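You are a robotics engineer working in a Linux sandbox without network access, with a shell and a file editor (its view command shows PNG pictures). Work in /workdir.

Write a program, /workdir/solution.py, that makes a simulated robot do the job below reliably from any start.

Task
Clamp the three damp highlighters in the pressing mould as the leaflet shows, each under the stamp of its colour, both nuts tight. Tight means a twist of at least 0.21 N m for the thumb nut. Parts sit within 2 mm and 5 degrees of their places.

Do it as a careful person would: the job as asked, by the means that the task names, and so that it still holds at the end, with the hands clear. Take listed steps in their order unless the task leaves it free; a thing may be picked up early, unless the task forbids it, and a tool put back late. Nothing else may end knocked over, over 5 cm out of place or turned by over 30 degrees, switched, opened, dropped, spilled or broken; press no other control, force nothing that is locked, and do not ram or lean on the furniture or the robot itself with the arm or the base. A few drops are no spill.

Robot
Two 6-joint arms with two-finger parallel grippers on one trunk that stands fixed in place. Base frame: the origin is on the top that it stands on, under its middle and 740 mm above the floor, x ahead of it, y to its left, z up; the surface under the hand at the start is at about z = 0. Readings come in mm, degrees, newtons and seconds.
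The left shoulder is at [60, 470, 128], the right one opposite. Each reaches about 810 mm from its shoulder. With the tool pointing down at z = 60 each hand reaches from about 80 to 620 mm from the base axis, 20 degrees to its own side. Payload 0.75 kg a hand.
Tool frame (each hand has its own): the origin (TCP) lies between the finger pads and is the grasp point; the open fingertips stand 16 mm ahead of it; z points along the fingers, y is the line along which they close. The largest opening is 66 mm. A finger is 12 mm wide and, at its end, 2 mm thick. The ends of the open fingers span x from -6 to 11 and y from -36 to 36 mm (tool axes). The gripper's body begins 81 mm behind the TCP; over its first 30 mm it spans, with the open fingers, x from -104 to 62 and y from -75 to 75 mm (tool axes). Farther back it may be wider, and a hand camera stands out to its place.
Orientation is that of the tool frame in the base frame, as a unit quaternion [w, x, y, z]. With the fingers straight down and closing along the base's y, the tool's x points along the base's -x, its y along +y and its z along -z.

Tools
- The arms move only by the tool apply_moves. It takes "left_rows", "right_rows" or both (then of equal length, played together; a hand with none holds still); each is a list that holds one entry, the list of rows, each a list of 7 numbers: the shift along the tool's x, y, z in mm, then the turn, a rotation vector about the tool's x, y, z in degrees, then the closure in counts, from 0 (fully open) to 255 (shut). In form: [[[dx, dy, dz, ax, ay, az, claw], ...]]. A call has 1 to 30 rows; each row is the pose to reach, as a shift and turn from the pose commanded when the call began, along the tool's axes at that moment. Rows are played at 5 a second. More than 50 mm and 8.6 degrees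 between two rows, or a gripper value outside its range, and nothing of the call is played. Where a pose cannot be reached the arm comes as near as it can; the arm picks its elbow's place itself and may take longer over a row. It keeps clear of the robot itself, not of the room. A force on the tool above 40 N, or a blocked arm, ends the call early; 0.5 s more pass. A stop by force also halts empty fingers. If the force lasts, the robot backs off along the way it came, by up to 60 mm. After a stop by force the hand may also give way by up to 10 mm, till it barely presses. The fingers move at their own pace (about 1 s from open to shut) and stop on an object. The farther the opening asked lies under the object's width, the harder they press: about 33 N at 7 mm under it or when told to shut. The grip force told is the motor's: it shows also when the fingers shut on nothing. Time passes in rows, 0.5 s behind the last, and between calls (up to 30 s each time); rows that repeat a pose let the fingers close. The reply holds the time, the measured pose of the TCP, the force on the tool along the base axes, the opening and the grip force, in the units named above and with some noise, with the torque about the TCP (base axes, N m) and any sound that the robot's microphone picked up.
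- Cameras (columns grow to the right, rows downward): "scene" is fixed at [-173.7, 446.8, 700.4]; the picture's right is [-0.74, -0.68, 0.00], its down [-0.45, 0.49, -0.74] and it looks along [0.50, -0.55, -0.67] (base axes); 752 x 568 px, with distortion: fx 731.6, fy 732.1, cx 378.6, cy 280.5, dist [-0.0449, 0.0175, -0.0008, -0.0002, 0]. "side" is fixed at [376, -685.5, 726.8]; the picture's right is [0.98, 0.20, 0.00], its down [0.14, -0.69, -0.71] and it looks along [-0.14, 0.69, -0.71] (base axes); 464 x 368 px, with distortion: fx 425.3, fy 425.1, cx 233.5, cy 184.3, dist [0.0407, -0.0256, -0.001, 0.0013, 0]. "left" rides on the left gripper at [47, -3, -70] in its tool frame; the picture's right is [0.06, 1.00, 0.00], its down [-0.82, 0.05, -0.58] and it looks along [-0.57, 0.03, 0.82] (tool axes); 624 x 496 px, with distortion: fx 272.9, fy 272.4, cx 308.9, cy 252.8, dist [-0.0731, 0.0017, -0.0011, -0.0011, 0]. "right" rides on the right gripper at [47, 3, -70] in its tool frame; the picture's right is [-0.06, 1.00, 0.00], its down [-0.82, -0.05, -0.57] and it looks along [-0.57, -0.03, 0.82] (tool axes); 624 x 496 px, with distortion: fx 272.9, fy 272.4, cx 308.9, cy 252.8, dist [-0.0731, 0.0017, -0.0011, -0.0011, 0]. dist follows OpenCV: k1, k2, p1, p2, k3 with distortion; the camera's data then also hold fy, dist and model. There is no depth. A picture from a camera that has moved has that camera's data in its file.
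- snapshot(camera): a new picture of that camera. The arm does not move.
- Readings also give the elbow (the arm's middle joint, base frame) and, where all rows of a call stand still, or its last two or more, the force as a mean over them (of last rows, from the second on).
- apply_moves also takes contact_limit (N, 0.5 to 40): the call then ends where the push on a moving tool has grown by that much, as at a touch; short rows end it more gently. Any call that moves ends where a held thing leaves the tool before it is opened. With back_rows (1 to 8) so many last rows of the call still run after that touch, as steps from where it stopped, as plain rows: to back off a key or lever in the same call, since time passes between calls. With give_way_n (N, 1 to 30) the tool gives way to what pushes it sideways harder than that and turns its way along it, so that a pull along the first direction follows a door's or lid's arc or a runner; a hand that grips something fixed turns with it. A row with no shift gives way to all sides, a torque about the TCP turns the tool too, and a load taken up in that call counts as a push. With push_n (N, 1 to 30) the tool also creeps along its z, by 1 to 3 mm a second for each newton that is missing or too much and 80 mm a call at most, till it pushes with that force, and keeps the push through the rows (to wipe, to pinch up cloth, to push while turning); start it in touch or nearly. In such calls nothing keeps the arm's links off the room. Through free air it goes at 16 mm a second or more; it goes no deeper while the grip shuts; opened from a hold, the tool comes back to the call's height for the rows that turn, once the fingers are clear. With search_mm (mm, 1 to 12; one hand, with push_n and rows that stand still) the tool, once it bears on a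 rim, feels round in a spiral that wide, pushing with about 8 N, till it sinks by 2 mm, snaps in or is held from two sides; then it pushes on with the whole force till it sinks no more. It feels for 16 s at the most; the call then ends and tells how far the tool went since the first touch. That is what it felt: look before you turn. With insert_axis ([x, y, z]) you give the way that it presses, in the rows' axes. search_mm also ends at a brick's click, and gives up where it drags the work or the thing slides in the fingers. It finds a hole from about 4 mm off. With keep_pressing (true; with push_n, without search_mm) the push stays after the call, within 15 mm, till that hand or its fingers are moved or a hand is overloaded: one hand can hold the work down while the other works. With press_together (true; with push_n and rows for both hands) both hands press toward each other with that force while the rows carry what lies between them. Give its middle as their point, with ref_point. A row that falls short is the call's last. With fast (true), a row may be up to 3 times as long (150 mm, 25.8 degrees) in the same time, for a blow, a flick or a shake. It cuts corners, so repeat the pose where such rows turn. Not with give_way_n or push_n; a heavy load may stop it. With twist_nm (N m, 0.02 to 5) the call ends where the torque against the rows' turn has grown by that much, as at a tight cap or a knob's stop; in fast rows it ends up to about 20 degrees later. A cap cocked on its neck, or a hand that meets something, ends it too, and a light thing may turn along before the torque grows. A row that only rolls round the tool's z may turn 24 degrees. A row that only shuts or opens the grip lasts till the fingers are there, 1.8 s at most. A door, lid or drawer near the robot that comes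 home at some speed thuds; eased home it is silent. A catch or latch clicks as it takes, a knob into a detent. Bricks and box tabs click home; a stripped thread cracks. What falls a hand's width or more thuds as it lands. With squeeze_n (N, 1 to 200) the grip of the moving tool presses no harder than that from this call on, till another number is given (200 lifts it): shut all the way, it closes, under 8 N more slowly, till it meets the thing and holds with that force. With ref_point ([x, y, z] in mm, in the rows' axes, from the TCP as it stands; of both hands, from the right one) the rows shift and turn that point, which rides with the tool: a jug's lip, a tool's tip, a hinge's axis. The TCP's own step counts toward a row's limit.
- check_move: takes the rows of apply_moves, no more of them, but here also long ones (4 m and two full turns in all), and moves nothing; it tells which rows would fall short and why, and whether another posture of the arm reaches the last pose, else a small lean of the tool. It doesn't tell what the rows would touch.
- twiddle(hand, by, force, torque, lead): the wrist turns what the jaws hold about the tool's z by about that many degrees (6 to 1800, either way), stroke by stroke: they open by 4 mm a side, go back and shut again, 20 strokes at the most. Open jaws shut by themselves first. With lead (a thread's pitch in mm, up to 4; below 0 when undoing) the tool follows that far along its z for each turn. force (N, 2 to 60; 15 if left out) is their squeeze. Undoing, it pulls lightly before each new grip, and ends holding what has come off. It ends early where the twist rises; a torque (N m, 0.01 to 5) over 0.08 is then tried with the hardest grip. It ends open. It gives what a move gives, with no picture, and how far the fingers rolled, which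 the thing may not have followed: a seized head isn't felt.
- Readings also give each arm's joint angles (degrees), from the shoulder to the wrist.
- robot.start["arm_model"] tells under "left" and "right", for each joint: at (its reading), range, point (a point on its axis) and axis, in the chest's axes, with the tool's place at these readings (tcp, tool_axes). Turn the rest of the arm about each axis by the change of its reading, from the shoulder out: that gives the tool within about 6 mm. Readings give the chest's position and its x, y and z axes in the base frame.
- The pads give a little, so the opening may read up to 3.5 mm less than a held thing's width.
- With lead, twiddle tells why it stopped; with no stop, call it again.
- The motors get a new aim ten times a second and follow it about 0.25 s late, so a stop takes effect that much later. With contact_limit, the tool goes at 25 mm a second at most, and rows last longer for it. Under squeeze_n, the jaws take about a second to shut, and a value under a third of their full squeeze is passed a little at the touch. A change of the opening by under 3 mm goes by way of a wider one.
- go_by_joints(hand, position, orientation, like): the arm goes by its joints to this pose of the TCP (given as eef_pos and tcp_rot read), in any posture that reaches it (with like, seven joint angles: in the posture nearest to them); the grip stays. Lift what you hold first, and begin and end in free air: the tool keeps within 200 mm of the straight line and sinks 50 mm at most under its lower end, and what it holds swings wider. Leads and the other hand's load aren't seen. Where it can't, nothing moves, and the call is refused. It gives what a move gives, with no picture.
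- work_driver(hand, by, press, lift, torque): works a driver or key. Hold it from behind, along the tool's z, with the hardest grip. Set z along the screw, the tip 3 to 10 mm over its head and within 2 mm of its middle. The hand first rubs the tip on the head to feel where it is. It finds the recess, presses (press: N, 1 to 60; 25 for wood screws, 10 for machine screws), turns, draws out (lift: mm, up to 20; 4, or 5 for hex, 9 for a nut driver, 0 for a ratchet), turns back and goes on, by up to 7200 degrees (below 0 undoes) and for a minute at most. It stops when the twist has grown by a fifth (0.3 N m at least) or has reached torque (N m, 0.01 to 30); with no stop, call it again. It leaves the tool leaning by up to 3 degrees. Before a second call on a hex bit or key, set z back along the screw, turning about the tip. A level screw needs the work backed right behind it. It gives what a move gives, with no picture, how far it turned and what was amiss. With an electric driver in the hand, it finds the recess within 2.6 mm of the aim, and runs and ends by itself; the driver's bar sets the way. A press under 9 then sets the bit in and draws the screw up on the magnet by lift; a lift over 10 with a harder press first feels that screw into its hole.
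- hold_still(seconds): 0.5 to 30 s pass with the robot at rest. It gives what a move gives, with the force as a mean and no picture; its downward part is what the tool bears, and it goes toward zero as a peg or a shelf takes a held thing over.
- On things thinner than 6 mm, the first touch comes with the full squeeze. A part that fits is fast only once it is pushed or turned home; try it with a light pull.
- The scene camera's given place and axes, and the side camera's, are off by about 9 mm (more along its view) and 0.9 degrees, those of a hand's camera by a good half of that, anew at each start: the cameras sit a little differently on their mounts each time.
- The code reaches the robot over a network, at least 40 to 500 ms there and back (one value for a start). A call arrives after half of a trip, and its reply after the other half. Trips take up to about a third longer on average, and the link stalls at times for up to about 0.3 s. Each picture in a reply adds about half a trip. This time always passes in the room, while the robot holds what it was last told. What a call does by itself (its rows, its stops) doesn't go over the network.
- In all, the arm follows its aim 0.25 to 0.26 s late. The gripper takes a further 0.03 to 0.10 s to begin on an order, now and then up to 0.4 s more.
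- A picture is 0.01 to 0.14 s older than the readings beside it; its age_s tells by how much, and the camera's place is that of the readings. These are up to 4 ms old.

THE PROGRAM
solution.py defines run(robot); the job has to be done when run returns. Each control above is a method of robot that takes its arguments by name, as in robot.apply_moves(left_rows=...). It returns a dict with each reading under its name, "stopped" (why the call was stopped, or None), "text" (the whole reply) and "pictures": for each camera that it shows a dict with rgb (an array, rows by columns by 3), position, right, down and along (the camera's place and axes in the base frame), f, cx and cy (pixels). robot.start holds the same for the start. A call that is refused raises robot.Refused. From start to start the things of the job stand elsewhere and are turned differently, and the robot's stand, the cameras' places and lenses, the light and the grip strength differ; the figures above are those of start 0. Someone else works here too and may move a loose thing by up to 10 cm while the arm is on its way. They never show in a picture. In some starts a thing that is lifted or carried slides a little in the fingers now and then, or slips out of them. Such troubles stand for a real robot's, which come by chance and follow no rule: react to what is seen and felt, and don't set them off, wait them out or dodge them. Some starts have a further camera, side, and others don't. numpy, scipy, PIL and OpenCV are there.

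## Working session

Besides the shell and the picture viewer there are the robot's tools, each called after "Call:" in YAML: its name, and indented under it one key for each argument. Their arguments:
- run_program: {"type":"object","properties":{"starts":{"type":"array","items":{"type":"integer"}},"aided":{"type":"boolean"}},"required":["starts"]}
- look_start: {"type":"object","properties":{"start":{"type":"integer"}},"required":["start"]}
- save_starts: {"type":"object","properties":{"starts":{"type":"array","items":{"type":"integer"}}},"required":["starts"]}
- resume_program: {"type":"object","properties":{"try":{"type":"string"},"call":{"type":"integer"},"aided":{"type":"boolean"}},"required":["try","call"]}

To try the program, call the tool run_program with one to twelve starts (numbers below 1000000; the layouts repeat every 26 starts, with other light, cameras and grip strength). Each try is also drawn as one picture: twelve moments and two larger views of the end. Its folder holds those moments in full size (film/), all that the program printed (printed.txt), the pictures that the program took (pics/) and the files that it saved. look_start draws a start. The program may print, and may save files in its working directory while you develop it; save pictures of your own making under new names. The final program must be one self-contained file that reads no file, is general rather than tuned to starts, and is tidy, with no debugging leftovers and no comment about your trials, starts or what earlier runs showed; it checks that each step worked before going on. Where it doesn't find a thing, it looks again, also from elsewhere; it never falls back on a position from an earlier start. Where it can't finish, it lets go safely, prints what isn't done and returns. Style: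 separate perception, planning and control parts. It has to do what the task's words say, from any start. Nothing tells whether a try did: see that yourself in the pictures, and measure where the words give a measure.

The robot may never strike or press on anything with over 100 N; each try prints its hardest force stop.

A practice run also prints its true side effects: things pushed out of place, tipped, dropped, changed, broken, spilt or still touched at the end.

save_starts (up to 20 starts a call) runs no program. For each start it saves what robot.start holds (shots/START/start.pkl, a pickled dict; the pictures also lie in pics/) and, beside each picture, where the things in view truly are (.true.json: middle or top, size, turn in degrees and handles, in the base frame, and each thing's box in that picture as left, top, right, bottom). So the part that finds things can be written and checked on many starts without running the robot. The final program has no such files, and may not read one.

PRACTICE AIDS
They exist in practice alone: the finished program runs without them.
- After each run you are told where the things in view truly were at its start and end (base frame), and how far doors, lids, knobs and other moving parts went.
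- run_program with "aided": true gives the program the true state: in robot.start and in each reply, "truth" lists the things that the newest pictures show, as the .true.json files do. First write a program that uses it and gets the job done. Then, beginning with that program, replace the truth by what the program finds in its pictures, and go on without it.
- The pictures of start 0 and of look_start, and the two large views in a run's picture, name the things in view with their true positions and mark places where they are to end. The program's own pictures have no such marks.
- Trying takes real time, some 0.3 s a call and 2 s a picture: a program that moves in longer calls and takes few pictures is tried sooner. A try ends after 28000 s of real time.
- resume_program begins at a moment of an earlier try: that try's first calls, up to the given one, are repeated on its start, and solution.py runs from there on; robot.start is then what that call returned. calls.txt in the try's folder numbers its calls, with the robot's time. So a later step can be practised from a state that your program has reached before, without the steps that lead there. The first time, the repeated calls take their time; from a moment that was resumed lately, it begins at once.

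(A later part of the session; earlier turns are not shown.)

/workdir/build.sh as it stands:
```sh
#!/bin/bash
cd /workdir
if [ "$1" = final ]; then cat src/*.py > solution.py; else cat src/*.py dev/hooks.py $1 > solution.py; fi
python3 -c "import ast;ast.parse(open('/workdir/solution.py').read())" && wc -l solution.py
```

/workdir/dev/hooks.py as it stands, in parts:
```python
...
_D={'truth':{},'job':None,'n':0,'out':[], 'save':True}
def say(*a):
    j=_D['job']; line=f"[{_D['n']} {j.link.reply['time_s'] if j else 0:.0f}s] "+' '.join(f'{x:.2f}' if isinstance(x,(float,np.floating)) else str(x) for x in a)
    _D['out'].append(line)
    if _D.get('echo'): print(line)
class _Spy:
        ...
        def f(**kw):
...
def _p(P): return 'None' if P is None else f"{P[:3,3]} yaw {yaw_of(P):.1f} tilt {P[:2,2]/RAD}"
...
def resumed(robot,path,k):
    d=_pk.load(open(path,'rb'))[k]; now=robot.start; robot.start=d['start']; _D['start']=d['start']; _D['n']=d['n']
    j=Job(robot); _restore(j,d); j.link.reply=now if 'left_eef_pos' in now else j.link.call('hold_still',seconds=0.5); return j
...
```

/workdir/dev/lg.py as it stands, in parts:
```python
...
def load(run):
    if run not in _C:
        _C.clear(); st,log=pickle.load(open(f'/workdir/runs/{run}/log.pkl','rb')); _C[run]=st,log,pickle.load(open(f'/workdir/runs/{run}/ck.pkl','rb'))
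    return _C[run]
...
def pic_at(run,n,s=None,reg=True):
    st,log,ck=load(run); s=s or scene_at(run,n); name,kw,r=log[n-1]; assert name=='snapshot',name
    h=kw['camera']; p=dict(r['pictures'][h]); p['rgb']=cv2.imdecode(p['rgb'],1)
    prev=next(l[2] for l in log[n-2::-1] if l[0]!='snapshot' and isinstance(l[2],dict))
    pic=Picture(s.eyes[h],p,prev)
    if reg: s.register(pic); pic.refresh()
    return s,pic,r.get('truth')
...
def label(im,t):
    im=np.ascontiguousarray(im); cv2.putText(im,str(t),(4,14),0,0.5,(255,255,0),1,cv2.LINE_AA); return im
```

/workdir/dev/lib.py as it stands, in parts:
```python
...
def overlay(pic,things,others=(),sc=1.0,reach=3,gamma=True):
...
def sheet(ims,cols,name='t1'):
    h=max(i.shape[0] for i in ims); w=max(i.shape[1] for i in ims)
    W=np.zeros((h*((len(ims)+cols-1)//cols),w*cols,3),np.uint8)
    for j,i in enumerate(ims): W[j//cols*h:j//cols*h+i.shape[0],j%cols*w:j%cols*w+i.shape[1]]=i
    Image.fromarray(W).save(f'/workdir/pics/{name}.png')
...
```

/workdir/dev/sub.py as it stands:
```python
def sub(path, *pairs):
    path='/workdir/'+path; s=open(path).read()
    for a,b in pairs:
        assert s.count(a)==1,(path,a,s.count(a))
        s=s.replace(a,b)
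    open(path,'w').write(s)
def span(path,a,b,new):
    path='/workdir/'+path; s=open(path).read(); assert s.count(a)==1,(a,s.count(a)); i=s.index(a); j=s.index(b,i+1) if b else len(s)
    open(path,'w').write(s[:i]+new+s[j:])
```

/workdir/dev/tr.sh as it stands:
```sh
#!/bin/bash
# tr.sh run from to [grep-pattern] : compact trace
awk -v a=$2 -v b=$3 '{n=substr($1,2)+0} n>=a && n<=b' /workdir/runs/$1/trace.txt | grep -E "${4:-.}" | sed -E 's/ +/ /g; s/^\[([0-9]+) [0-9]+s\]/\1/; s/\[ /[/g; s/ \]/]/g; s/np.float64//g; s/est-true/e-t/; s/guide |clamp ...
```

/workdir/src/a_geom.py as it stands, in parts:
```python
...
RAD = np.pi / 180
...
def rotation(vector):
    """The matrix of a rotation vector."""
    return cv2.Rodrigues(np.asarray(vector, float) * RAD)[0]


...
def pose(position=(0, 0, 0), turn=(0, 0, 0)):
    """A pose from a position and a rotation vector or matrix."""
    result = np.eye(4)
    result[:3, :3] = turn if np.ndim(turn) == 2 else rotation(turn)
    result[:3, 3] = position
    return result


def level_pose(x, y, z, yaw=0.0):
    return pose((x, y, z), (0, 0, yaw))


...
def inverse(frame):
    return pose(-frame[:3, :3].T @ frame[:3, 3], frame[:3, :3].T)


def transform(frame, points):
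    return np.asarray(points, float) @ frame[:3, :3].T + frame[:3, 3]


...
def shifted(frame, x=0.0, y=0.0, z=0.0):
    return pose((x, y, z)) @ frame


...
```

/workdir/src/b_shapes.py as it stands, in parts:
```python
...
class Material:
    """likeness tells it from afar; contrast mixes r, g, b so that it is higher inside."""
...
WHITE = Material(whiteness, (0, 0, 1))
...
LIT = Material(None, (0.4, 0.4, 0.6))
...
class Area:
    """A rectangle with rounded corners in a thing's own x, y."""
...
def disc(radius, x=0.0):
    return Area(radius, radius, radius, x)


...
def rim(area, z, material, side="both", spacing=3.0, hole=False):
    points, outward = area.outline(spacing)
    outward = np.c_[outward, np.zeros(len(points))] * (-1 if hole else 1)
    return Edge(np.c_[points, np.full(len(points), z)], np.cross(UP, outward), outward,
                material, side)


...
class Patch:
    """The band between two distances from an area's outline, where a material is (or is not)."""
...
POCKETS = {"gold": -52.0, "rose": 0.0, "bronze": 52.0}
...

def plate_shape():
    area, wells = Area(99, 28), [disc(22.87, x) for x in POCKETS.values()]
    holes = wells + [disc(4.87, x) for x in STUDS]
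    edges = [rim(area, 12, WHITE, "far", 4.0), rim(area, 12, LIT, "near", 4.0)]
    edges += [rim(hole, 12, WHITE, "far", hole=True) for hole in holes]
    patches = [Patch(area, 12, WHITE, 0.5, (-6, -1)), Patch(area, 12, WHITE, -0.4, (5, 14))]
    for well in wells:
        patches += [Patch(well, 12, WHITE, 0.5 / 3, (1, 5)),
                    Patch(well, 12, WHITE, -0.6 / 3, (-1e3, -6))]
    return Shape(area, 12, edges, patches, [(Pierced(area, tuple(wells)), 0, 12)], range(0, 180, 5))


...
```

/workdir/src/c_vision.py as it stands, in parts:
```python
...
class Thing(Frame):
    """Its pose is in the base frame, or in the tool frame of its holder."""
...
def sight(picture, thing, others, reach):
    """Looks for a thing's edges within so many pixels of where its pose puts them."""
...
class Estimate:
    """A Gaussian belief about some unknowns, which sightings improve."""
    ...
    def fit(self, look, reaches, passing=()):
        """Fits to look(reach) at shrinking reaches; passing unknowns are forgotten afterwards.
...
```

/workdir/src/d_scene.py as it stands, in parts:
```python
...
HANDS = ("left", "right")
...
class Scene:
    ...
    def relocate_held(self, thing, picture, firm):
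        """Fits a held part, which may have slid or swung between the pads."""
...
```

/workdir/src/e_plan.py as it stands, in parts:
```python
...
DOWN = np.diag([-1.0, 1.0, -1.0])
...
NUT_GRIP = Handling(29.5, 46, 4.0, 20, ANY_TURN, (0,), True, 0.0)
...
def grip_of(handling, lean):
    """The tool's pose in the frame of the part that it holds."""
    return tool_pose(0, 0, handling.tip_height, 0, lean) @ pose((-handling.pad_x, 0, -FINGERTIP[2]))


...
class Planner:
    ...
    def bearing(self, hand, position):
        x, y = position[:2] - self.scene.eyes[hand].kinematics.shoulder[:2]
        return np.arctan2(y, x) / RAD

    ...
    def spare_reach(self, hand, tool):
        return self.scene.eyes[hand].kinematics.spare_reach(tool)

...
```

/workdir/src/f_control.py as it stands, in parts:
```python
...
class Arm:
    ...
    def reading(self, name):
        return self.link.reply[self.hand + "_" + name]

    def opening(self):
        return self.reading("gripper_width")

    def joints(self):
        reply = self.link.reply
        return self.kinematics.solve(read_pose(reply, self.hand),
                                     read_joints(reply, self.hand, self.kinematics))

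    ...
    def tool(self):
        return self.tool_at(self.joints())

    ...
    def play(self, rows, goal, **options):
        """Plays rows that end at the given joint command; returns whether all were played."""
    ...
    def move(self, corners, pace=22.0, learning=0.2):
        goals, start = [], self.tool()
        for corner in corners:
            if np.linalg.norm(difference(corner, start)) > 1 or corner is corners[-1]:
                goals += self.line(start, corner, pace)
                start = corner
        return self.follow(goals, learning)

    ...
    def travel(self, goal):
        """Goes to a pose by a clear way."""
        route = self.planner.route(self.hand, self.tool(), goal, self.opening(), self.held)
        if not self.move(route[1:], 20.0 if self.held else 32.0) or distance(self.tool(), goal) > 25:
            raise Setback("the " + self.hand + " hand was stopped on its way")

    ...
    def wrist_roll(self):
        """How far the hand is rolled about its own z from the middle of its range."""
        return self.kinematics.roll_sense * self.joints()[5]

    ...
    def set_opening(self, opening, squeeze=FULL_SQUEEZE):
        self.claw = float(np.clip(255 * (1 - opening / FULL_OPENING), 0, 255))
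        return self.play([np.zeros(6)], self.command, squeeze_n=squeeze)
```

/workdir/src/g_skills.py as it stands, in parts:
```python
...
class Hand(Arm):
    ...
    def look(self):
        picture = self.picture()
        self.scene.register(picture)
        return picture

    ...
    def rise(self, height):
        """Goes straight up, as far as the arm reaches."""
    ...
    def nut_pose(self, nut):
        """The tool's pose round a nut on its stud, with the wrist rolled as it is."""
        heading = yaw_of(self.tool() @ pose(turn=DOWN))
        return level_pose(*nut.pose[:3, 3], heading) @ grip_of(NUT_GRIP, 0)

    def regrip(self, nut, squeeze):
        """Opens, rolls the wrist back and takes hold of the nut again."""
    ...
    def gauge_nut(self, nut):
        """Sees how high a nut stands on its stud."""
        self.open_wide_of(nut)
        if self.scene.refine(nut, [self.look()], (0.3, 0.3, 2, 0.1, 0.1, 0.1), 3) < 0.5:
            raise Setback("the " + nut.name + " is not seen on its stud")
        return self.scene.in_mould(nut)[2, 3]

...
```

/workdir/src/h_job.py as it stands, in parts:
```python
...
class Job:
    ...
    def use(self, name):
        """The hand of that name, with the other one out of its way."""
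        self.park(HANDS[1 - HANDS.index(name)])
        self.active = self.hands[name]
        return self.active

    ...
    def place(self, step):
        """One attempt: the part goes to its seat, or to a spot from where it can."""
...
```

View /workdir/pics/t1.png

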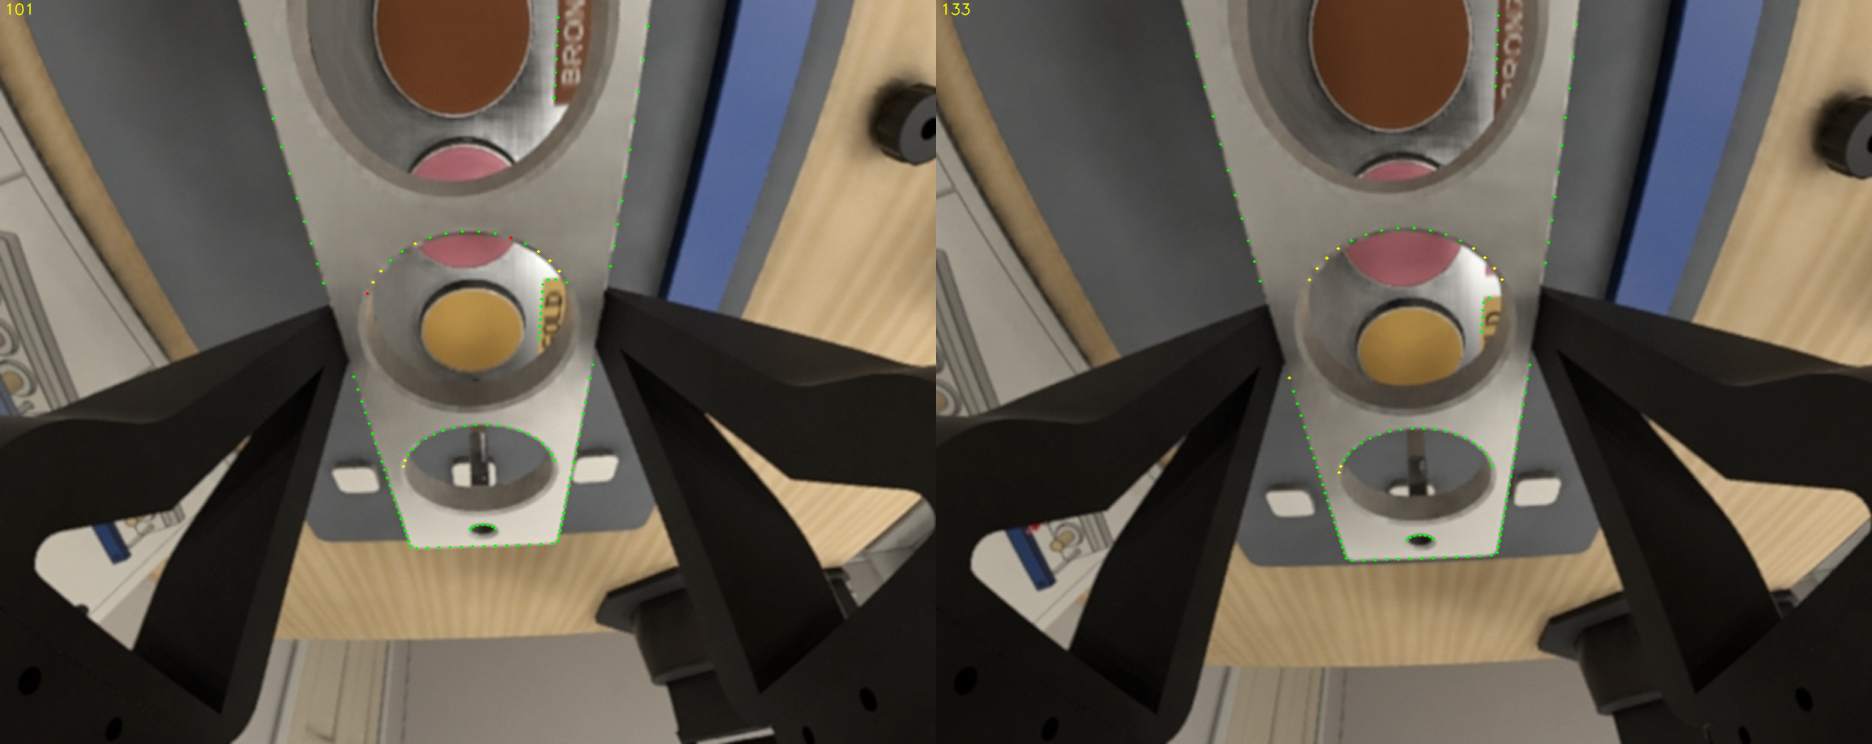

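```bash
cd /workdir; cat > dev/q3.py <<'E'
exec(open('/workdir/dev/lg.py').read())
run=sys.argv[1]; ims=[]; P0=None
for n in map(int,sys.argv[2].split(',')):
    s,pic,tr=pic_at(run,n,reg=False)
    t=s.plate; t.holder=pic.eye.hand
    if P0 is None:
        t.pose=pose(turn=DOWN)@pose((-3.5,0,-19.3),(0,float(sys.argv[3]),0)); s.relocate_held(t,pic,False); P0=t.pose.copy()
    t.pose=P0.copy()
    g=sight(pic,t,[],3); L=transform(inverse(t.place(pic)),g.points)
    out=[]
    for nm,m in (('side+',L[:,1]>27.9),('side-',L[:,1]<-27.9),('end+',L[:,0]>98.9),('end-',L[:,0]<-98.9))+tuple((f'hole{x}',np.abs(np.hypot(L[:,0]-x,L[:,1])-r)<.05) for x,r in((-87,4.87),(-52,22.87),(0,22.87),(52,22.87),(87,4.87))):
        if m.any(): e=g.errors[m]; out.append(f"{nm} n{m.sum()} {np.median(e[np.isfinite(e)]):.2f}px")
    s.relocate_held(t,pic,False); H=pose(turn=DOWN)@t.pose
    print(n,H[:3,3],H[:2,2]/RAD,' | '.join(out)); t.pose=P0.copy()
    im=overlay(pic,[t],[],3); ims.append(label(im[380:1150,650:1250],n))
sheet(ims,3)
E
python3 dev/q3.py 015_start5 151,153,155 0; grep -h "held guide" runs/015_start{1,3,7}/trace.txt | sed -E 's/ +/ /g' | cut -c1-130
```

```text
151 [ -3.27   0.02 -19.07] [0.18 0.01] side+ n32 -0.04px | side- n34 -0.07px | end+ n13 -0.06px | hole0 n15 -0.34px | hole52 n21 0.46px | hole87 n7 0.16px
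153 [ -4.05   0.06 -19.03] [-0.05 -0.17] side+ n32 0.02px | side- n34 0.19px | end+ n13 0.04px | hole0 n15 -0.40px | hole52 n21 0.43px | hole87 n7 0.23px
155 [ -4.06   0.05 -19.03] [-0.07 -0.15] side+ n32 -0.01px | side- n34 0.20px | end+ n13 -0.10px | hole0 n15 -0.39px | hole52 n21 0.47px | hole87 n7 0.27px
[122 209s] held guide plate 0.95 [ -2.5 0.1 -18. ] yaw 0.1 tilt [-0.6 -0. ] w 55.80 | est-true [-1.3 -1. 0.4] ttilt 0 tz [20.0, 32
[124 213s] held guide plate 0.91 [ -3.2 0.1 -17.8] yaw 0.1 tilt [-0.7 -0. ] w 55.80 | est-true [-1.2 -1.6 0.8] ttilt 0 tz [98.0, 1
[126 215s] held guide plate 0.92 [ -3.2 0.1 -17.9] yaw 0.1 tilt [-0.8 -0. ] w 55.80 | est-true [-1.7 -1. 0.6] ttilt 1 tz [88.0, 10
[130 219s] held guide plate 0.90 [ -3.1 0.1 -17.9] yaw 0.1 tilt [-1. 0.] w 55.80 | est-true [-0.9 -1.2 0.8] ttilt 1 tz [83.0, 96.0
[132 220s] held guide plate 0.92 [ -3.1 0.1 -17.8] yaw 0.1 tilt [-1. 0.] w 55.80 | est-true [-1.4 -1.4 0.4] ttilt 1 tz [89.0, 103.
[138 227s] held guide plate 0.90 [ -3. 0.1 -17.9] yaw 0.1 tilt [-2. 0.] w 55.80 | est-true [-1. -0.9 0.9] ttilt 1 tz [82.0, 95.0]
[140 228s] held guide plate 0.90 [ -2.9 0.1 -17.9] yaw 0.1 tilt [-2. 0.1] w 55.80 | est-true [-1.1 -1.6 0.9] ttilt 1 tz [88.0, 102
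[143 232s] held guide plate 0.91 [ -2.9 0. -17.8] yaw 0.1 tilt [-3. 0.1] w 55.80 | est-true [-0.9 -1.5 0.5] ttilt 1 tz [82.0, 95.0
[145 233s] held guide plate 0.92 [ -2.5 0. -17.9] yaw 0.1 tilt [-3. 0.2] w 55.80 | est-true [-0.8 -0.8 0.4] ttilt 0 tz [86.0, 100.
[149 237s] held guide plate 0.91 [ -2.7 0.1 -17.9] yaw 0.1 tilt [-3.7 -0.1] w 55.80 | est-true [-1.1 -0.8 0.8] ttilt 1 tz [82.0, 9
[151 239s] held guide plate 0.93 [ -2.8 0.1 -17.8] yaw 0.1 tilt [-3.7 -0.1] w 55.80 | est-true [-0.9 -1.5 1. ] ttilt 0 tz [90.0, 1
[154 242s] held guide plate 0.92 [ -2.8 0.1 -17.8] yaw 0.1 tilt [-4.5 0. ] w 55.80 | est-true [-1.6 -0.8 0.2] ttilt 0 tz [82.0, 95
[156 248s] held guide plate 0.97 [ -2.1 0. -17.8] yaw 0.1 tilt [-4.3 0.1] w 55.80 | est-true [-1.1 -1.4 1.1] ttilt 0 tz [22.0, 35.
[172 268s] held guide plate 0.98 [ -3.3 0. -19.2] yaw 0.2 tilt [-0.2 0.2] w 55.50 | est-true [-0.9 -0.8 1.1] ttilt 0 tz [21.0, 33.
[174 272s] held guide plate 0.94 [ -3.8 0.1 -19.1] yaw 0.2 tilt [-0.3 0. ] w 55.50 | est-true [-1.5 -1.8 0.9] ttilt 0 tz [97.0, 11
[176 274s] held guide plate 0.92 [ -3.7 0.1 -19.2] yaw 0.2 tilt [-0.3 0. ] w 55.50 | est-true [-1. -0.9 1. ] ttilt 0 tz [88.0, 101
[178 276s] held guide plate 0.91 [ -3.5 0.1 -19.2] yaw 0.2 tilt [-0.9 0.1] w 55.50 | est-true [-1.6 -1.3 0.3] ttilt 1 tz [82.0, 95
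[180 278s] held guide plate 0.93 [ -3.7 0.1 -19.1] yaw 0.2 tilt [-1. -0.] w 55.50 | est-true [-1.3 -1.3 0.5] ttilt 0 tz [88.0, 102
[187 285s] held guide plate 0.92 [ -4.3 0.1 -22.1] yaw 0.1 tilt [-1.9 0. ] w 55.50 | est-true [-1.1 -0.8 0.4] ttilt 1 tz [74.0, 88
[105 167s] held guide plate 0.98 [ -3.8 0. -19.2] yaw 0.0 tilt [ 7.2 -0.4] w 55.50 | est-true [1.5 0.4 0.5] ttilt 0 tz [21.0, 34.0
[107 171s] held guide plate 0.87 [ -4.5 0.1 -19. ] yaw 0.0 tilt [ 7.1 -0.6] w 55.50 | est-true [ 0.9 -1. 0.4] ttilt 1 tz [96.0, 11
[109 172s] held guide plate 0.91 [ -4.4 0.1 -19.1] yaw 0.0 tilt [ 7. -0.6] w 55.50 | est-true [ 1. -1.2 0.5] ttilt 1 tz [87.0, 101
[113 176s] held guide plate 0.92 [ -4.3 0.1 -19.1] yaw 0.1 tilt [ 6.7 -0.5] w 55.50 | est-true [ 1.5 -1. 0.6] ttilt 0 tz [82.0, 94
[115 178s] held guide plate 0.90 [ -4.4 0. -19.1] yaw 0.1 tilt [ 6.6 -0.5] w 55.50 | est-true [ 1.6 -0.4 1.1] ttilt 0 tz [90.0, 10
[118 181s] held guide plate 0.91 [ -4.1 0.1 -19.1] yaw 0.1 tilt [ 6. -0.5] w 55.50 | est-true [ 1.4 -0.7 0.3] ttilt 0 tz [83.0, 95
[120 182s] held guide plate 0.88 [ -4.2 0.1 -19.1] yaw 0.1 tilt [ 6. -0.5] w 55.50 | est-true [ 1.4 -0.6 0.8] ttilt 0 tz [90.0, 10
[124 186s] held guide plate 0.91 [ -3.8 0.1 -19.2] yaw 0.2 tilt [ 5.7 -0.5] w 55.50 | est-true [ 1.6 -0.1 0.8] ttilt 1 tz [83.0, 9
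[126 187s] held guide plate 0.90 [ -4.1 0.1 -19.1] yaw 0.1 tilt [ 5.6 -0.5] w 55.50 | est-true [ 1.7 -0.6 0.5] ttilt 0 tz [91.0, 1
[130 191s] held guide plate 0.92 [ -4. 0.1 -19.1] yaw 0.2 tilt [ 5.1 -0.5] w 55.50 | est-true [ 1.2 -0.8 0.9] ttilt 0 tz [83.0, 96
[132 193s] held guide plate 0.89 [ -4.1 0.1 -19.1] yaw 0.2 tilt [ 5.1 -0.5] w 55.50 | est-true [ 1.2 -0.3 0.6] ttilt 0 tz [88.0, 1
[137 198s] held guide plate 0.93 [ -3.6 0.1 -19.3] yaw 0.2 tilt [ 5.1 -0.2] w 55.50 | est-true [ 1.2 -0.2 0.2] ttilt 1 tz [80.0, 9
[139 202s] held guide plate 0.99 [ -3.5 0.1 -19.3] yaw 0.2 tilt [ 5.2 -0.3] w 55.50 | est-true [ 2.1 -0.1 0.2] ttilt 0 tz [20.0, 3
[156 220s] held guide plate 0.99 [ -3.5 -0. -19.1] yaw -0.0 tilt [-0.3 -0.1] w 55.60 | est-true [2. 0.6 0.2] ttilt 0 tz [22.0, 34.
[158 224s] held guide plate 0.91 [ -4.3 0. -19. ] yaw -0.0 tilt [-0.5 -0.2] w 55.60 | est-true [ 1.2 -0.6 0.1] ttilt 0 tz [97.0, 1
[160 225s] held guide plate 0.92 [ -4.3 0. -19. ] yaw -0.0 tilt [-0.5 -0.4] w 55.60 | est-true [ 1.2 -0.7 0.1] ttilt 1 tz [90.0, 1
[165 230s] held guide plate 0.97 [ -4.2 0. -19. ] yaw -0.0 tilt [-1. -0.3] w 55.60 | est-true [ 2.2 -0.2 0.3] ttilt 1 tz [82.0, 98
[167 232s] held guide plate 0.93 [ -4.2 0. -19. ] yaw -0.0 tilt [-1.1 -0.4] w 55.60 | est-true [ 1.6 -0.7 0.5] ttilt 0 tz [91.0, 1
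[179 244s] held guide plate 0.92 [ -3.9 0. -19. ] yaw 0.1 tilt [-3.9 -0.5] w 55.60 | est-true [ 2.3 -1.3 0.2] ttilt 1 tz [83.0, 96
[181 245s] held guide plate 0.91 [ -3.9 0. -19. ] yaw 0.1 tilt [-3.9 -0.7] w 55.60 | est-true [ 1.5 -1.2 0.5] ttilt 0 tz [91.0, 10
[185 249s] held guide plate 0.92 [ -3.8 0. -19. ] yaw 0.1 tilt [-4.6 -0.6] w 55.60 | est-true [ 2.2 -1. 0.6] ttilt 1 tz [83.0, 95.
[187 250s] held guide plate 0.92 [ -3.7 0. -19. ] yaw 0.1 tilt [-4.6 -0.3] w 55.60 | est-true [ 1.4 -0.4 0.8] ttilt 0 tz [89.0, 10
[191 254s] held guide plate 0.92 [ -2.8 0. -19.1] yaw 0.2 tilt [-5.6 -0.1] w 55.60 | est-true [1.6 0.4 0.8] ttilt 0 tz [82.0, 95.0
[193 256s] held guide plate 0.91 [ -3.5 0. -19. ] yaw 0.2 tilt [-5.7 -0.3] w 55.60 | est-true [ 1.6 -0.7 0.6] ttilt 0 tz [90.0, 10
[202 264s] held guide plate 0.92 [ -3.6 0. -19. ] yaw 0.2 tilt [-5.9 -0.3] w 55.60 | est-true [ 2.2 -0.7 1. ] ttilt 1 tz [83.0, 96
[204 269s] held guide plate 0.99 [ -2.6 -0. -19.1] yaw 0.2 tilt [-5.9 -0.1] w 55.60 | est-true [ 2.3 -0.2 0.5] ttilt 0 tz [23.0, 3
[226 293s] held guide plate 0.98 [ -3.1 -0. -19.9] yaw -0.0 tilt [-0.3 0.1] w 55.60 | est-true [2.4 0.4 0.3] ttilt 0 tz [22.0, 34.
[228 296s] held guide plate 0.93 [ -3.9 -0. -19.8] yaw -0.0 tilt [-0.5 -0.1] w 55.60 | est-true [ 2.2 -0.3 0.2] ttilt 1 tz [96.0, 
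[230 298s] held guide plate 0.94 [ -3.9 -0. -19.8] yaw -0.0 tilt [-0.5 -0.2] w 55.60 | est-true [ 1.9 -0.5 0.3] ttilt 0 tz [93.0, 
[235 303s] held guide plate 0.92 [ -3.7 -0. -19.8] yaw -0.0 tilt [-2.2 -0.3] w 55.60 | est-true [ 2.5 -0.3 0.8] ttilt 0 tz [82.0, 
[237 305s] held guide plate 0.92 [ -3.7 -0. -19.8] yaw -0.0 tilt [-2.3 -0.3] w 55.60 | est-true [ 2.5 -0.1 0.7] ttilt 0 tz [87.0, 
[249 316s] held guide plate 0.94 [ -3.7 -0. -19.8] yaw -0.0 tilt [-2.3 -0.3] w 55.60 | est-true [ 2.5 -1. 0.6] ttilt 1 tz [77.0, 9
[100 162s] held guide plate 0.99 [ -2.7 0.1 -18.5] yaw 0.2 tilt [-0.1 -0.3] w 55.60 | est-true [-3.3 -3.4 -0.7] ttilt 0 tz [21.0, 
[102 166s] held guide plate 0.93 [ -3.5 0.1 -18.4] yaw 0.1 tilt [-0.3 -0.4] w 55.60 | est-true [-3.2 -3.7 0.9] ttilt 0 tz [96.0, 1
[104 168s] held guide plate 0.94 [ -3.5 0.1 -18.4] yaw 0.1 tilt [-0.3 -0.4] w 55.60 | est-true [-3.4 -3.9 0.3] ttilt 0 tz [88.0, 1
[108 171s] held guide plate 0.91 [ -2.8 0.2 -18.6] yaw 0.1 tilt [-0.1 -0.2] w 55.60 | est-true [-3.1 -2.7 0.1] ttilt 1 tz [77.0, 9
```

View /workdir/pics/t1.png

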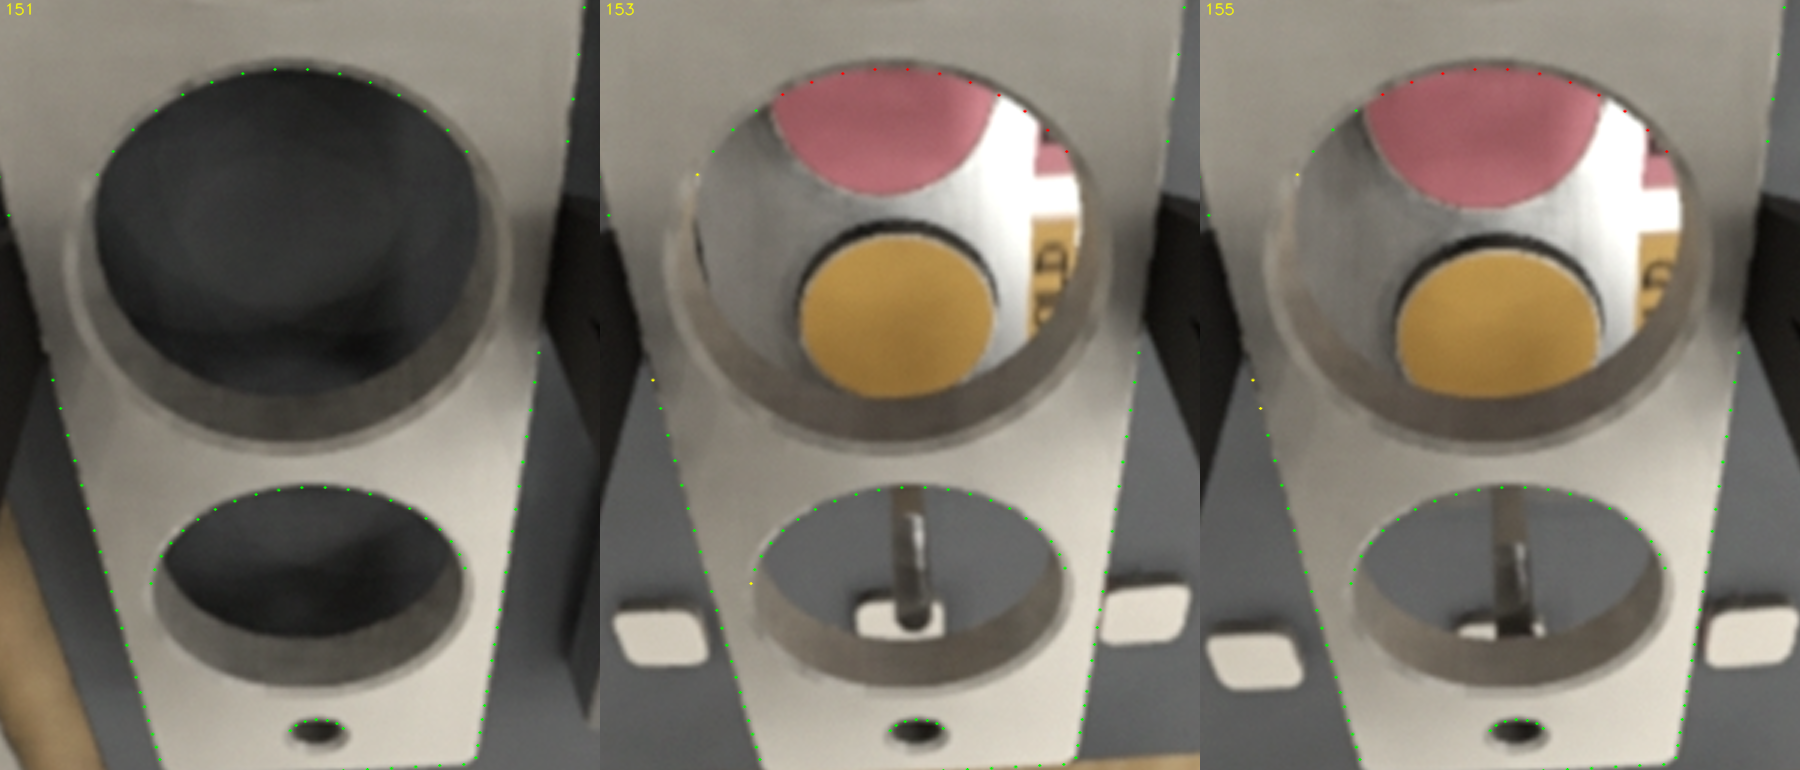

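```bash
cd /workdir; cat > dev/q4.py <<'E'
exec(open('/workdir/dev/lg.py').read())
import re
data=[]
for S in (1,3,5,7):
    run=f'015_start{S}'
    for l in open(f'runs/{run}/trace.txt'):
        m=re.match(r'\[(\d+) \d+s\]\s+(held|reloc) guide plate (\S+) \[(.*?)\] yaw (\S+) tilt \[(.*?)\]',l)
        if not m: continue
        n=int(m[1]); p=np.array(m[4].split(),float); tl=np.array(m[6].split(),float)
        P=pose(p,rotation((-tl[1],tl[0],0))@rotation((0,0,float(m[5]))))
        if m[2]=='held' and sum(d[0]==run and d[2]=='held' for d in data)>=4: continue
        s,pic,tr=pic_at(run,n,reg=m[2]!='held')
        data.append((run,n,m[2],s,pic,pose(turn=DOWN)@P if m[2]=='held' else P))
pickle.dump([(d[0],d[1],d[2]) for d in data],open('/tmp/x.pkl','wb'))
def shape(r,z,far,ro=22.5):
    area=Area(99,28); wells=[disc(r,x) for x in POCKETS.values()]
    e=[rim(area,12,WHITE,'far',4.0),rim(area,12,LIT,'near',4.0)]+[rim(w,z,LIT,'near',hole=True) for w in wells]
    sh=plate_shape(); sh.edges=e; return sh
def ev(r,z,verbose=False):
    tot=[]
    for run,n,kind,s,pic,P in data:
        t=Thing('p',shape(r,z,0),P.copy(),pic.eye.hand if kind=='held' else None); t.spread=np.array([3,3,3,4,4,3.]) if kind=='held' else np.array([3,3,1,1,1,3.])
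        Estimate([t]).fit(lambda reach:[sight(pic,t,[],reach)],[4,3,2,2])
        g=sight(pic,t,[],2); e=np.minimum(np.abs(g.errors),1.0); tot.append((e**2).mean())
        if verbose:
            L=transform(inverse(t.place(pic)),g.points); out=[]
            for nm,m in (('s+',L[:,1]>27.9),('s-',L[:,1]<-27.9),('e+',L[:,0]>98.9),('e-',L[:,0]<-98.9))+tuple((f'h{x}',np.abs(np.hypot(L[:,0]-x,L[:,1])-r)<.05) for x in(-52,0,52)):
                if m.any(): e=g.errors[m]; f=np.isfinite(e); out.append(f"{nm} {f.sum()}/{m.sum()} {np.median(e[f]) if f.any() else 9:.2f}")
            H=pose(turn=DOWN)@t.pose if kind=='held' else t.pose; H0=pose(turn=DOWN)@P if kind=='held' else P
            print(run[-1],n,kind,'new-old',H[:3,3]-H0[:3,3],(H[:2,2]-H0[:2,2])/RAD,'|'.join(out))
    return np.mean(tot)
for r in (22.2,22.5,22.8,23.1):
    print(r,[round(ev(r,z),4) for z in (10,10.5,11,11.5)])
ev(22.5,10.5,True)
E
python3 dev/q4.py
```

```text
22.2 [np.float64(0.3692), np.float64(0.2972), np.float64(0.1941), np.float64(0.1487)]
22.5 [np.float64(0.2852), np.float64(0.1688), np.float64(0.0799), np.float64(0.0843)]
22.8 [np.float64(0.2202), np.float64(0.1239), np.float64(0.12), np.float64(0.2102)]
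23.1 [np.float64(0.259), np.float64(0.2292), np.float64(0.2498), np.float64(0.3183)]
1 114 reloc new-old [-0.   -0.04  0.39] [ 0.02 -0.09] s+ 44/44 0.13|s- 45/45 0.09|e+ 13/13 0.30|h-52 47/47 -0.01|h0 29/29 0.21|h52 27/27 0.22
1 116 reloc new-old [ 0.02 -0.28  0.52] [0.07 0.14] s+ 42/42 0.21|s- 43/43 0.47|e+ 13/13 0.25|h-52 47/47 0.13|h0 30/30 0.07|h52 27/27 0.35
1 122 held new-old [-0.05 -0.12  0.67] [ 0.27 -0.02] s+ 36/36 0.33|s- 36/37 0.62|e+ 13/13 0.25|h-52 38/38 0.04|h0 29/30 0.15|h52 27/27 0.38
1 124 held new-old [ 0.66 -0.12  0.47] [0.39 0.01] s+ 36/36 0.36|s- 37/37 0.84|e+ 13/13 0.26|h-52 38/38 0.04|h0 24/30 0.15|h52 26/27 0.42
1 126 held new-old [ 0.68 -0.13  0.57] [ 0.46 -0.08] s+ 36/36 0.27|s- 37/37 0.82|e+ 13/13 0.25|h-52 38/38 0.06|h0 24/30 0.17|h52 26/27 0.37
1 130 held new-old [ 0.58 -0.12  0.59] [0.35 0.03] s+ 36/36 0.33|s- 37/37 0.73|e+ 13/13 0.20|h-52 38/38 0.10|h0 24/30 0.16|h52 25/27 0.38
1 161 reloc new-old [-0.18 -0.49  0.49] [0.08 0.05] s+ 43/43 0.20|s- 44/44 0.25|e+ 13/13 0.21|h-52 47/47 0.12|h0 30/31 0.12|h52 27/27 0.34
1 164 reloc new-old [-0.31 -0.44  0.34] [ 0.01 -0.04] s+ 44/44 0.10|s- 45/45 0.04|e+ 13/13 0.28|h-52 47/47 -0.03|h0 29/29 0.17|h52 27/27 0.26
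1 166 reloc new-old [-0.25 -0.6   0.44] [0.13 0.07] s+ 42/42 0.23|s- 43/43 0.29|e+ 13/13 0.21|h-52 46/46 0.12|h0 30/30 0.18|h52 27/27 0.30
3 94 reloc new-old [-0.07 -0.01  0.53] [0.3  0.07] s+ 39/39 0.11|s- 40/40 0.17|e+ 13/13 0.47|h-52 32/32 -0.03|h0 29/29 0.20|h52 26/26 0.33
3 96 reloc new-old [0.24 0.21 0.27] [0.61 0.05] s+ 39/39 0.13|s- 40/40 0.20|e+ 13/13 0.32|h-52 30/30 0.07|h0 29/29 0.26|h52 26/26 0.34
3 105 held new-old [0.46 0.06 0.13] [-0.02 -0.91] s+ 33/33 0.13|s- 34/34 0.18|e+ 13/13 0.61|h-52 27/30 0.16|h0 29/29 0.54|h52 26/26 0.26
3 107 held new-old [ 1.17 -0.03 -0.07] [ 0.11 -0.57] s+ 31/33 0.17|s- 31/34 0.38|e+ 13/13 0.58|h-52 28/30 0.13|h0 29/29 0.40|h52 26/26 0.25
3 109 held new-old [ 1.1  -0.03 -0.01] [ 0.19 -0.59] s+ 32/33 0.19|s- 34/34 0.29|e+ 13/13 0.58|h-52 28/30 0.09|h0 28/29 0.40|h52 26/26 0.27
3 113 held new-old [ 1.06 -0.03 -0.02] [ 0.08 -0.75] s+ 33/33 0.09|s- 34/34 0.34|e+ 13/13 0.59|h-52 27/30 0.06|h0 29/29 0.44|h52 26/26 0.36
3 144 reloc new-old [ 0.12 -0.7   0.26] [ 0.27 -0.02] s+ 39/39 0.09|s- 40/40 0.18|e+ 13/13 0.32|h-52 30/30 0.08|h0 30/30 0.22|h52 26/26 0.31
3 147 reloc new-old [-0.08 -0.84  0.52] [0.3  0.09] s+ 41/41 0.19|s- 42/42 0.24|e+ 13/13 0.27|h-52 42/42 0.09|h0 31/31 0.23|h52 26/27 0.33
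3 149 reloc new-old [ 0.13 -0.51  0.22] [0.35 0.02] s+ 39/39 0.14|s- 40/40 0.25|e+ 13/13 0.38|h-52 32/32 0.12|h0 31/31 0.21|h52 27/27 0.36
3 209 reloc new-old [-0.19 -0.67  0.43] [0.39 0.01] s+ 40/40 0.22|s- 41/41 0.34|e+ 13/13 0.26|h-52 36/36 0.09|h0 33/33 0.20|h52 28/28 0.39
3 212 reloc new-old [-0.29 -0.92  0.52] [0.4  0.07] s+ 41/41 0.14|s- 42/42 0.21|e+ 13/13 0.35|h-52 40/40 0.06|h0 30/31 0.19|h52 27/27 0.38
3 214 reloc new-old [-0.4  -0.85  0.28] [0.64 0.06] s+ 39/39 0.18|s- 41/41 0.27|e+ 13/13 0.39|h-52 34/34 0.19|h0 30/30 0.22|h52 27/27 0.32
5 89 reloc new-old [-0.03 -0.12  0.27] [ 0.25 -0.07] s+ 38/38 0.02|s- 39/39 0.04|e+ 13/13 0.21|h-52 28/28 -0.04|h0 29/30 0.15|h52 27/27 0.15
5 91 reloc new-old [ 0.04 -0.03  0.25] [ 0.26 -0.03] s+ 37/37 0.05|s- 38/38 0.13|e+ 13/13 0.29|h-52 26/26 -0.01|h0 30/30 0.16|h52 27/27 0.17
5 97 held new-old [ 0.26 -0.02  0.19] [-0.   -0.28] s+ 32/32 0.13|s- 33/33 0.22|e+ 13/13 0.42|h-52 26/26 0.15|h0 30/30 0.26|h52 27/27 0.22
5 99 held new-old [1.03 0.   0.02] [ 0.18 -0.29] s+ 30/32 0.10|s- 33/33 0.43|e+ 13/13 0.49|h-52 26/26 0.16|h0 28/30 0.30|h52 27/27 0.26
5 101 held new-old [ 1.05 -0.    0.01] [ 0.16 -0.02] s+ 32/32 0.11|s- 33/33 0.44|e+ 13/13 0.54|h-52 26/26 0.09|h0 28/30 0.25|h52 27/27 0.21
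5 105 held new-old [ 0.96 -0.1   0.01] [0.22 0.07] s+ 32/32 0.14|s- 33/33 0.38|e+ 13/13 0.45|h-52 26/26 0.06|h0 28/30 0.19|h52 26/27 0.26
5 140 reloc new-old [ 0.07 -0.03  0.14] [ 0.11 -0.03] s+ 38/38 0.08|s- 39/39 0.11|e+ 13/13 0.28|h-52 28/28 -0.01|h0 31/31 0.09|h52 27/27 0.17
5 143 reloc new-old [ 0.04 -0.11 -0.03] [ 0.15 -0.11] s+ 41/41 0.03|s- 42/42 0.03|e+ 13/13 0.24|h-52 42/42 -0.11|h0 31/31 0.20|h52 27/27 0.14
5 145 reloc new-old [ 0.16 -0.15  0.12] [ 0.22 -0.13] s+ 38/38 0.10|s- 39/39 0.16|e+ 13/13 0.35|h-52 28/28 -0.04|h0 32/32 0.11|h52 26/27 0.24
7 92 reloc new-old [-0.04 -0.27  0.53] [ 0.11 -0.07] s+ 40/40 0.16|s- 41/41 0.17|e+ 13/13 0.29|h-52 36/36 -0.01|h0 30/32 0.14|h52 27/27 0.37
7 94 reloc new-old [ 0.39 -0.12  0.33] [-0.14 -0.1 ] s+ 37/37 0.12|s- 38/38 0.17|e+ 13/13 0.53|h-52 26/26 -0.04|h0 33/33 0.27|h52 28/28 0.36
7 100 held new-old [ 0.11 -0.07  0.34] [-0.1   0.83] s+ 31/31 0.22|s- 32/32 0.23|e+ 13/13 0.64|h-52 24/24 -0.08|h0 32/33 0.48|h52 27/27 0.38
7 102 held new-old [ 1.02 -0.05  0.16] [0.07 0.87] s+ 31/31 0.22|s- 32/32 0.32|e+ 13/13 0.73|h-52 24/24 -0.18|h0 26/33 0.34|h52 27/27 0.33
7 104 held new-old [ 1.   -0.05  0.18] [0.09 0.76] s+ 31/31 0.23|s- 32/32 0.34|e+ 13/13 0.66|h-52 24/24 -0.14|h0 27/33 0.33|h52 27/27 0.32
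7 108 held new-old [ 0.3  -0.17  0.38] [-0.08  0.58] s+ 31/31 0.17|s- 32/32 0.49|e+ 13/13 0.57|h-52 24/24 -0.16|h0 28/33 0.34|h52 27/27 0.35
```

```bash
cd /workdir; python3 - <<'E'
exec(open('dev/sub.py').read())
span('src/b_shapes.py','def plate_shape():','    patches = [Patch(area, 12, WHITE, 0.5, (-6, -1))','''def plate_shape():
    """Its wells are chamfered: the top of the wall that faces the camera is their clear edge."""
    area, wells = Area(99, 28), [disc(22.5, x) for x in POCKETS.values()]
    edges = [rim(area, 12, WHITE, "far", 4.0), rim(area, 12, LIT, "near", 4.0)]
    for well in wells:
        edges += [rim(well, 11.2, Material(WHITE.likeness, None), "far", hole=True),
                  rim(well, 11.2, LIT, "near", hole=True)]
''')
import pickle
for S in (3,5,7):
    ck=pickle.load(open(f'runs/015_start{S}/ck.pkl','rb')); print(S,{k:v['n'] for k,v in ck.items()})
E
W=170 dev/tr.sh 015_start5 380 900 'STEP|choose|GAUGE|turn|NUT|PROBE|SETB|UNSET' | head -60; tail -3 runs/015_start5/calls.txt; cat runs/015_start5/printed.txt; ls runs/015_start5
```

```text
3 {0: 14, 1: 43, 2: 63, 3: 90, 4: 257, 5: 280, 6: 305, 7: 332, 8: 376, 9: 490, 10: 577}
5 {0: 14, 1: 35, 2: 63, 3: 85, 4: 176, 5: 201, 6: 242, 7: 280, 8: 304, 9: 379, 10: 464}
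7 {0: 14, 1: 36, 2: 61, 3: 88, 4: 116, 5: 174, 6: 198, 7: 224, 8: 253, 9: 358, 10: 434}
406 UNSETTLED [0.6 0.2] 0.50 1.50
408 PROBE nut beside 0.47 over entry -3.45 F [-1.4, -2.0, 0.4]
411 turn in mould [87. 0. 69.4] j6 148.99 Mz 0.04 F [-3.2, -4.8, 2.5]
414 GAUGE in mould [87.1 -0.1 70.1] | e-t [3.7 2.1 0.8] ttilt 0 tz [78.0, 95.0] | true rel [0. 87. 34.] tilt 0
419 turn in mould [87.1 -0.1 69.1] j6 149.38 Mz 0.05 F [-1.5, -1.1, 0.6]
431 turn in mould [87.1 -0.1 68.1] j6 149.55 Mz -0.01 F [1.6, 1.2, -0.4]
439 turn in mould [87.1 -0.1 67.] j6 149.26 Mz 0.07 F [3.4, 5.8, 0.3]
442 GAUGE in mould [87.1 -0.1 67.] | e-t [3.7 2.2 0.7] ttilt 0 tz [75.0, 92.0] | true rel [0. 87. 34.] tilt 0
447 turn in mould [87.1 -0.1 66.] j6 149.54 Mz 0.02 F [-2.7, -3.9, 0.9]
453 turn in mould [87.1 -0.1 64.9] j6 149.28 Mz 0.04 F [0.8, 1.9, -0.9]
460 turn in mould [87.1 -0.1 64.1] j6 88.66 Mz 0.01 F [1.6, 2.5, 0.2]
463 GAUGE in mould [87.1 0. 64.1] | e-t [3.8 2.3 0.8] ttilt 0 tz [72.0, 89.0] | true rel [0. -87. 34.] tilt 0
464 NUT DOWN in mould [87.1 0. 64.1] | e-t [3.8 2.3 0.8] ttilt 0 tz [72.0, 89.0]
464 === STEP 10 tighten cpu 52.64
463 667.5 s snapshot
464 669.5 s apply_moves
465 673.5 s apply_moves
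the guide plate does not go in
calls.txt
ck.pkl
film
film.png
log.pkl
pics
printed.txt
solution.py
trace.txt
```

```bash
cd /workdir; cat > dev/t1.py <<'E'

def _goto(j,nut):
    name=max(HANDS,key=lambda h:j.planner.spare_reach(h,j.hands[h].nut_pose(nut)))
    if j.active.tool()[2,3]<150 and j.active.hand!=name: j.active.rise(30)
    a=j.use(name); a.set_opening(40)
    g=level_pose(*nut.pose[:3,3],j.planner.bearing(name,nut.pose[:3,3]))@grip_of(NUT_GRIP,0)
    a.travel(shifted(g,z=30)); a.look(); a.move([shifted(a.nut_pose(nut),z=3)],6); return a
def _curve(j,a,nut,sq,lim,step=12,n=60):
    a.regrip(nut,sq); tot=0; out=[]
    for i in range(n):
        if a.wrist_roll()>140: a.gauge_nut(nut); a.regrip(nut,sq)
        w=a.wrist_roll()
        a.play([(0,0,0,0,0,step)]*4,a.command+np.eye(6)[5]*a.kinematics.roll_sense*step)
        tot+=a.wrist_roll()-w; m=a.reading('moment')[2]
        say('T',nut.name,round(tot,1),'lag',a.kinematics.roll_sense*(a.command[5]-a.joints()[5]),'Mz',m,'F',a.reading('contact_force'),'grip',a.reading('grip_force'),a.opening())
        if abs(m)>0.15 and i%2: a.look(); say('  mould',_p(j.scene.mould.pose),[(t['name'],t['centre'],t.get('tilt')) for t in _D['truth'] if 'bar' in t['name'] or 'mould base' in t['name']])
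        if abs(m)>lim: break
    a.gauge_nut(nut); a.rise(35)
def _run(robot):
    j=resumed(robot,'/workdir/runs/015_start5/ck.pkl',10); j.active=j.hands['left']
    n=j.scene.nuts
    for nut,sq,lim in ((n[0],20,0.35),(n[1],20,0.35),(n[0],30,0.9)):
        a=_goto(j,nut); _curve(j,a,nut,sq,lim,n=45)
E
grep choose runs/015_start5/trace.txt | tail -3; ./build.sh dev/t1.py
```

```text
[280 386s] choose clamp bar right lean 0 spot None
[304 415s] choose first nut left lean 0 spot None
[379 538s] choose second nut right lean 0 spot None
1980 solution.py
```

Call:
resume_program:
  try: "015_start5"
  call: 464
  aided: true

```text
start 5: the program ran to its end; ended at 733 s after 41 calls; force stops 0; side effects: mould nut1 is still touched; picture: runs/016_start5/film.png
truly, at the start (base frame, mm): damp gold pan middle [380.0, 168.0, 19.0], turned 90.0 degrees; gold stamp middle [488.0, -312.0, 16.0], turned 120.0 degrees; damp rose pan middle [220.0, 168.0, 19.0], turned 90.0 degrees; rose stamp middle [376.0, -158.0, 24.0], turned 10.0 degrees; damp bronze pan middle [300.0, 168.0, 19.0], turned 90.0 degrees; bronze stamp middle [176.0, -261.0, 24.0], turned 163.0 degrees; guide plate middle [400.0, -10.0, 14.0], turned -90.0 degrees; clamp bar middle [195.0, -10.0, 13.0], turned -90.0 degrees; thumb nut middle [374.0, -275.0, 17.0], turned 84.0 degrees; thumb nut middle [118.0, -34.0, 9.0], turned -127.0 degrees; mould base middle [295.0, -10.0, 46.0], turned -90.0 degrees; grey work board middle [300.0, -10.0, 8.0], turned -90.0 degrees; mould leaflet middle [561.0, -36.0, 133.0], turned -89.0 degrees; white wash cloth middle [255.0, -442.0, 19.0]
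truly, at the end (base frame, mm): damp gold pan middle [306.0, 37.0, 25.0], turned 86.0 degrees; gold stamp middle [306.0, 37.0, 45.0], turned 175.0 degrees; damp rose pan middle [302.0, -14.0, 26.0], turned 102.0 degrees; rose stamp middle [303.0, -13.0, 45.0], turned 36.0 degrees; damp bronze pan middle [298.0, -66.0, 26.0], turned 71.0 degrees; bronze stamp middle [298.0, -65.0, 45.0], turned 172.0 degrees; guide plate middle [302.0, -14.0, 30.0], turned -94.0 degrees; clamp bar middle [302.0, -15.0, 67.0], turned -94.0 degrees; thumb nut middle [296.0, -101.0, 80.0], turned 18.0 degrees; thumb nut middle [308.0, 72.0, 80.0], turned 108.0 degrees; mould base middle [302.0, -14.0, 46.0], turned -94.0 degrees; grey work board middle [300.0, -11.0, 8.0], turned -90.0 degrees; white wash cloth middle [255.0, -442.0, 19.0]; mould leaflet middle [561.0, -36.0, 133.0], turned -89.0 degrees; white tray middle [75.0, -662.0, 18.0], turned -90.0 degrees
on.py", line 1968, in _curve
    if a.wrist_roll()>140: a.gauge_nut(nut); a.regrip(nut,sq)
                           ~~~~~~~~~~~^^^^^
  File "solution.py", line 1881, in new
    r=old(self,*a,**k); after(self,r,*a,**k); return r
  File "solution.py", line 1687, in gauge_nut
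    raise Setback("the " + nut.name + " is not seen on its stud")
<run_path>.Setback: the first nut is not seen on its stud
```

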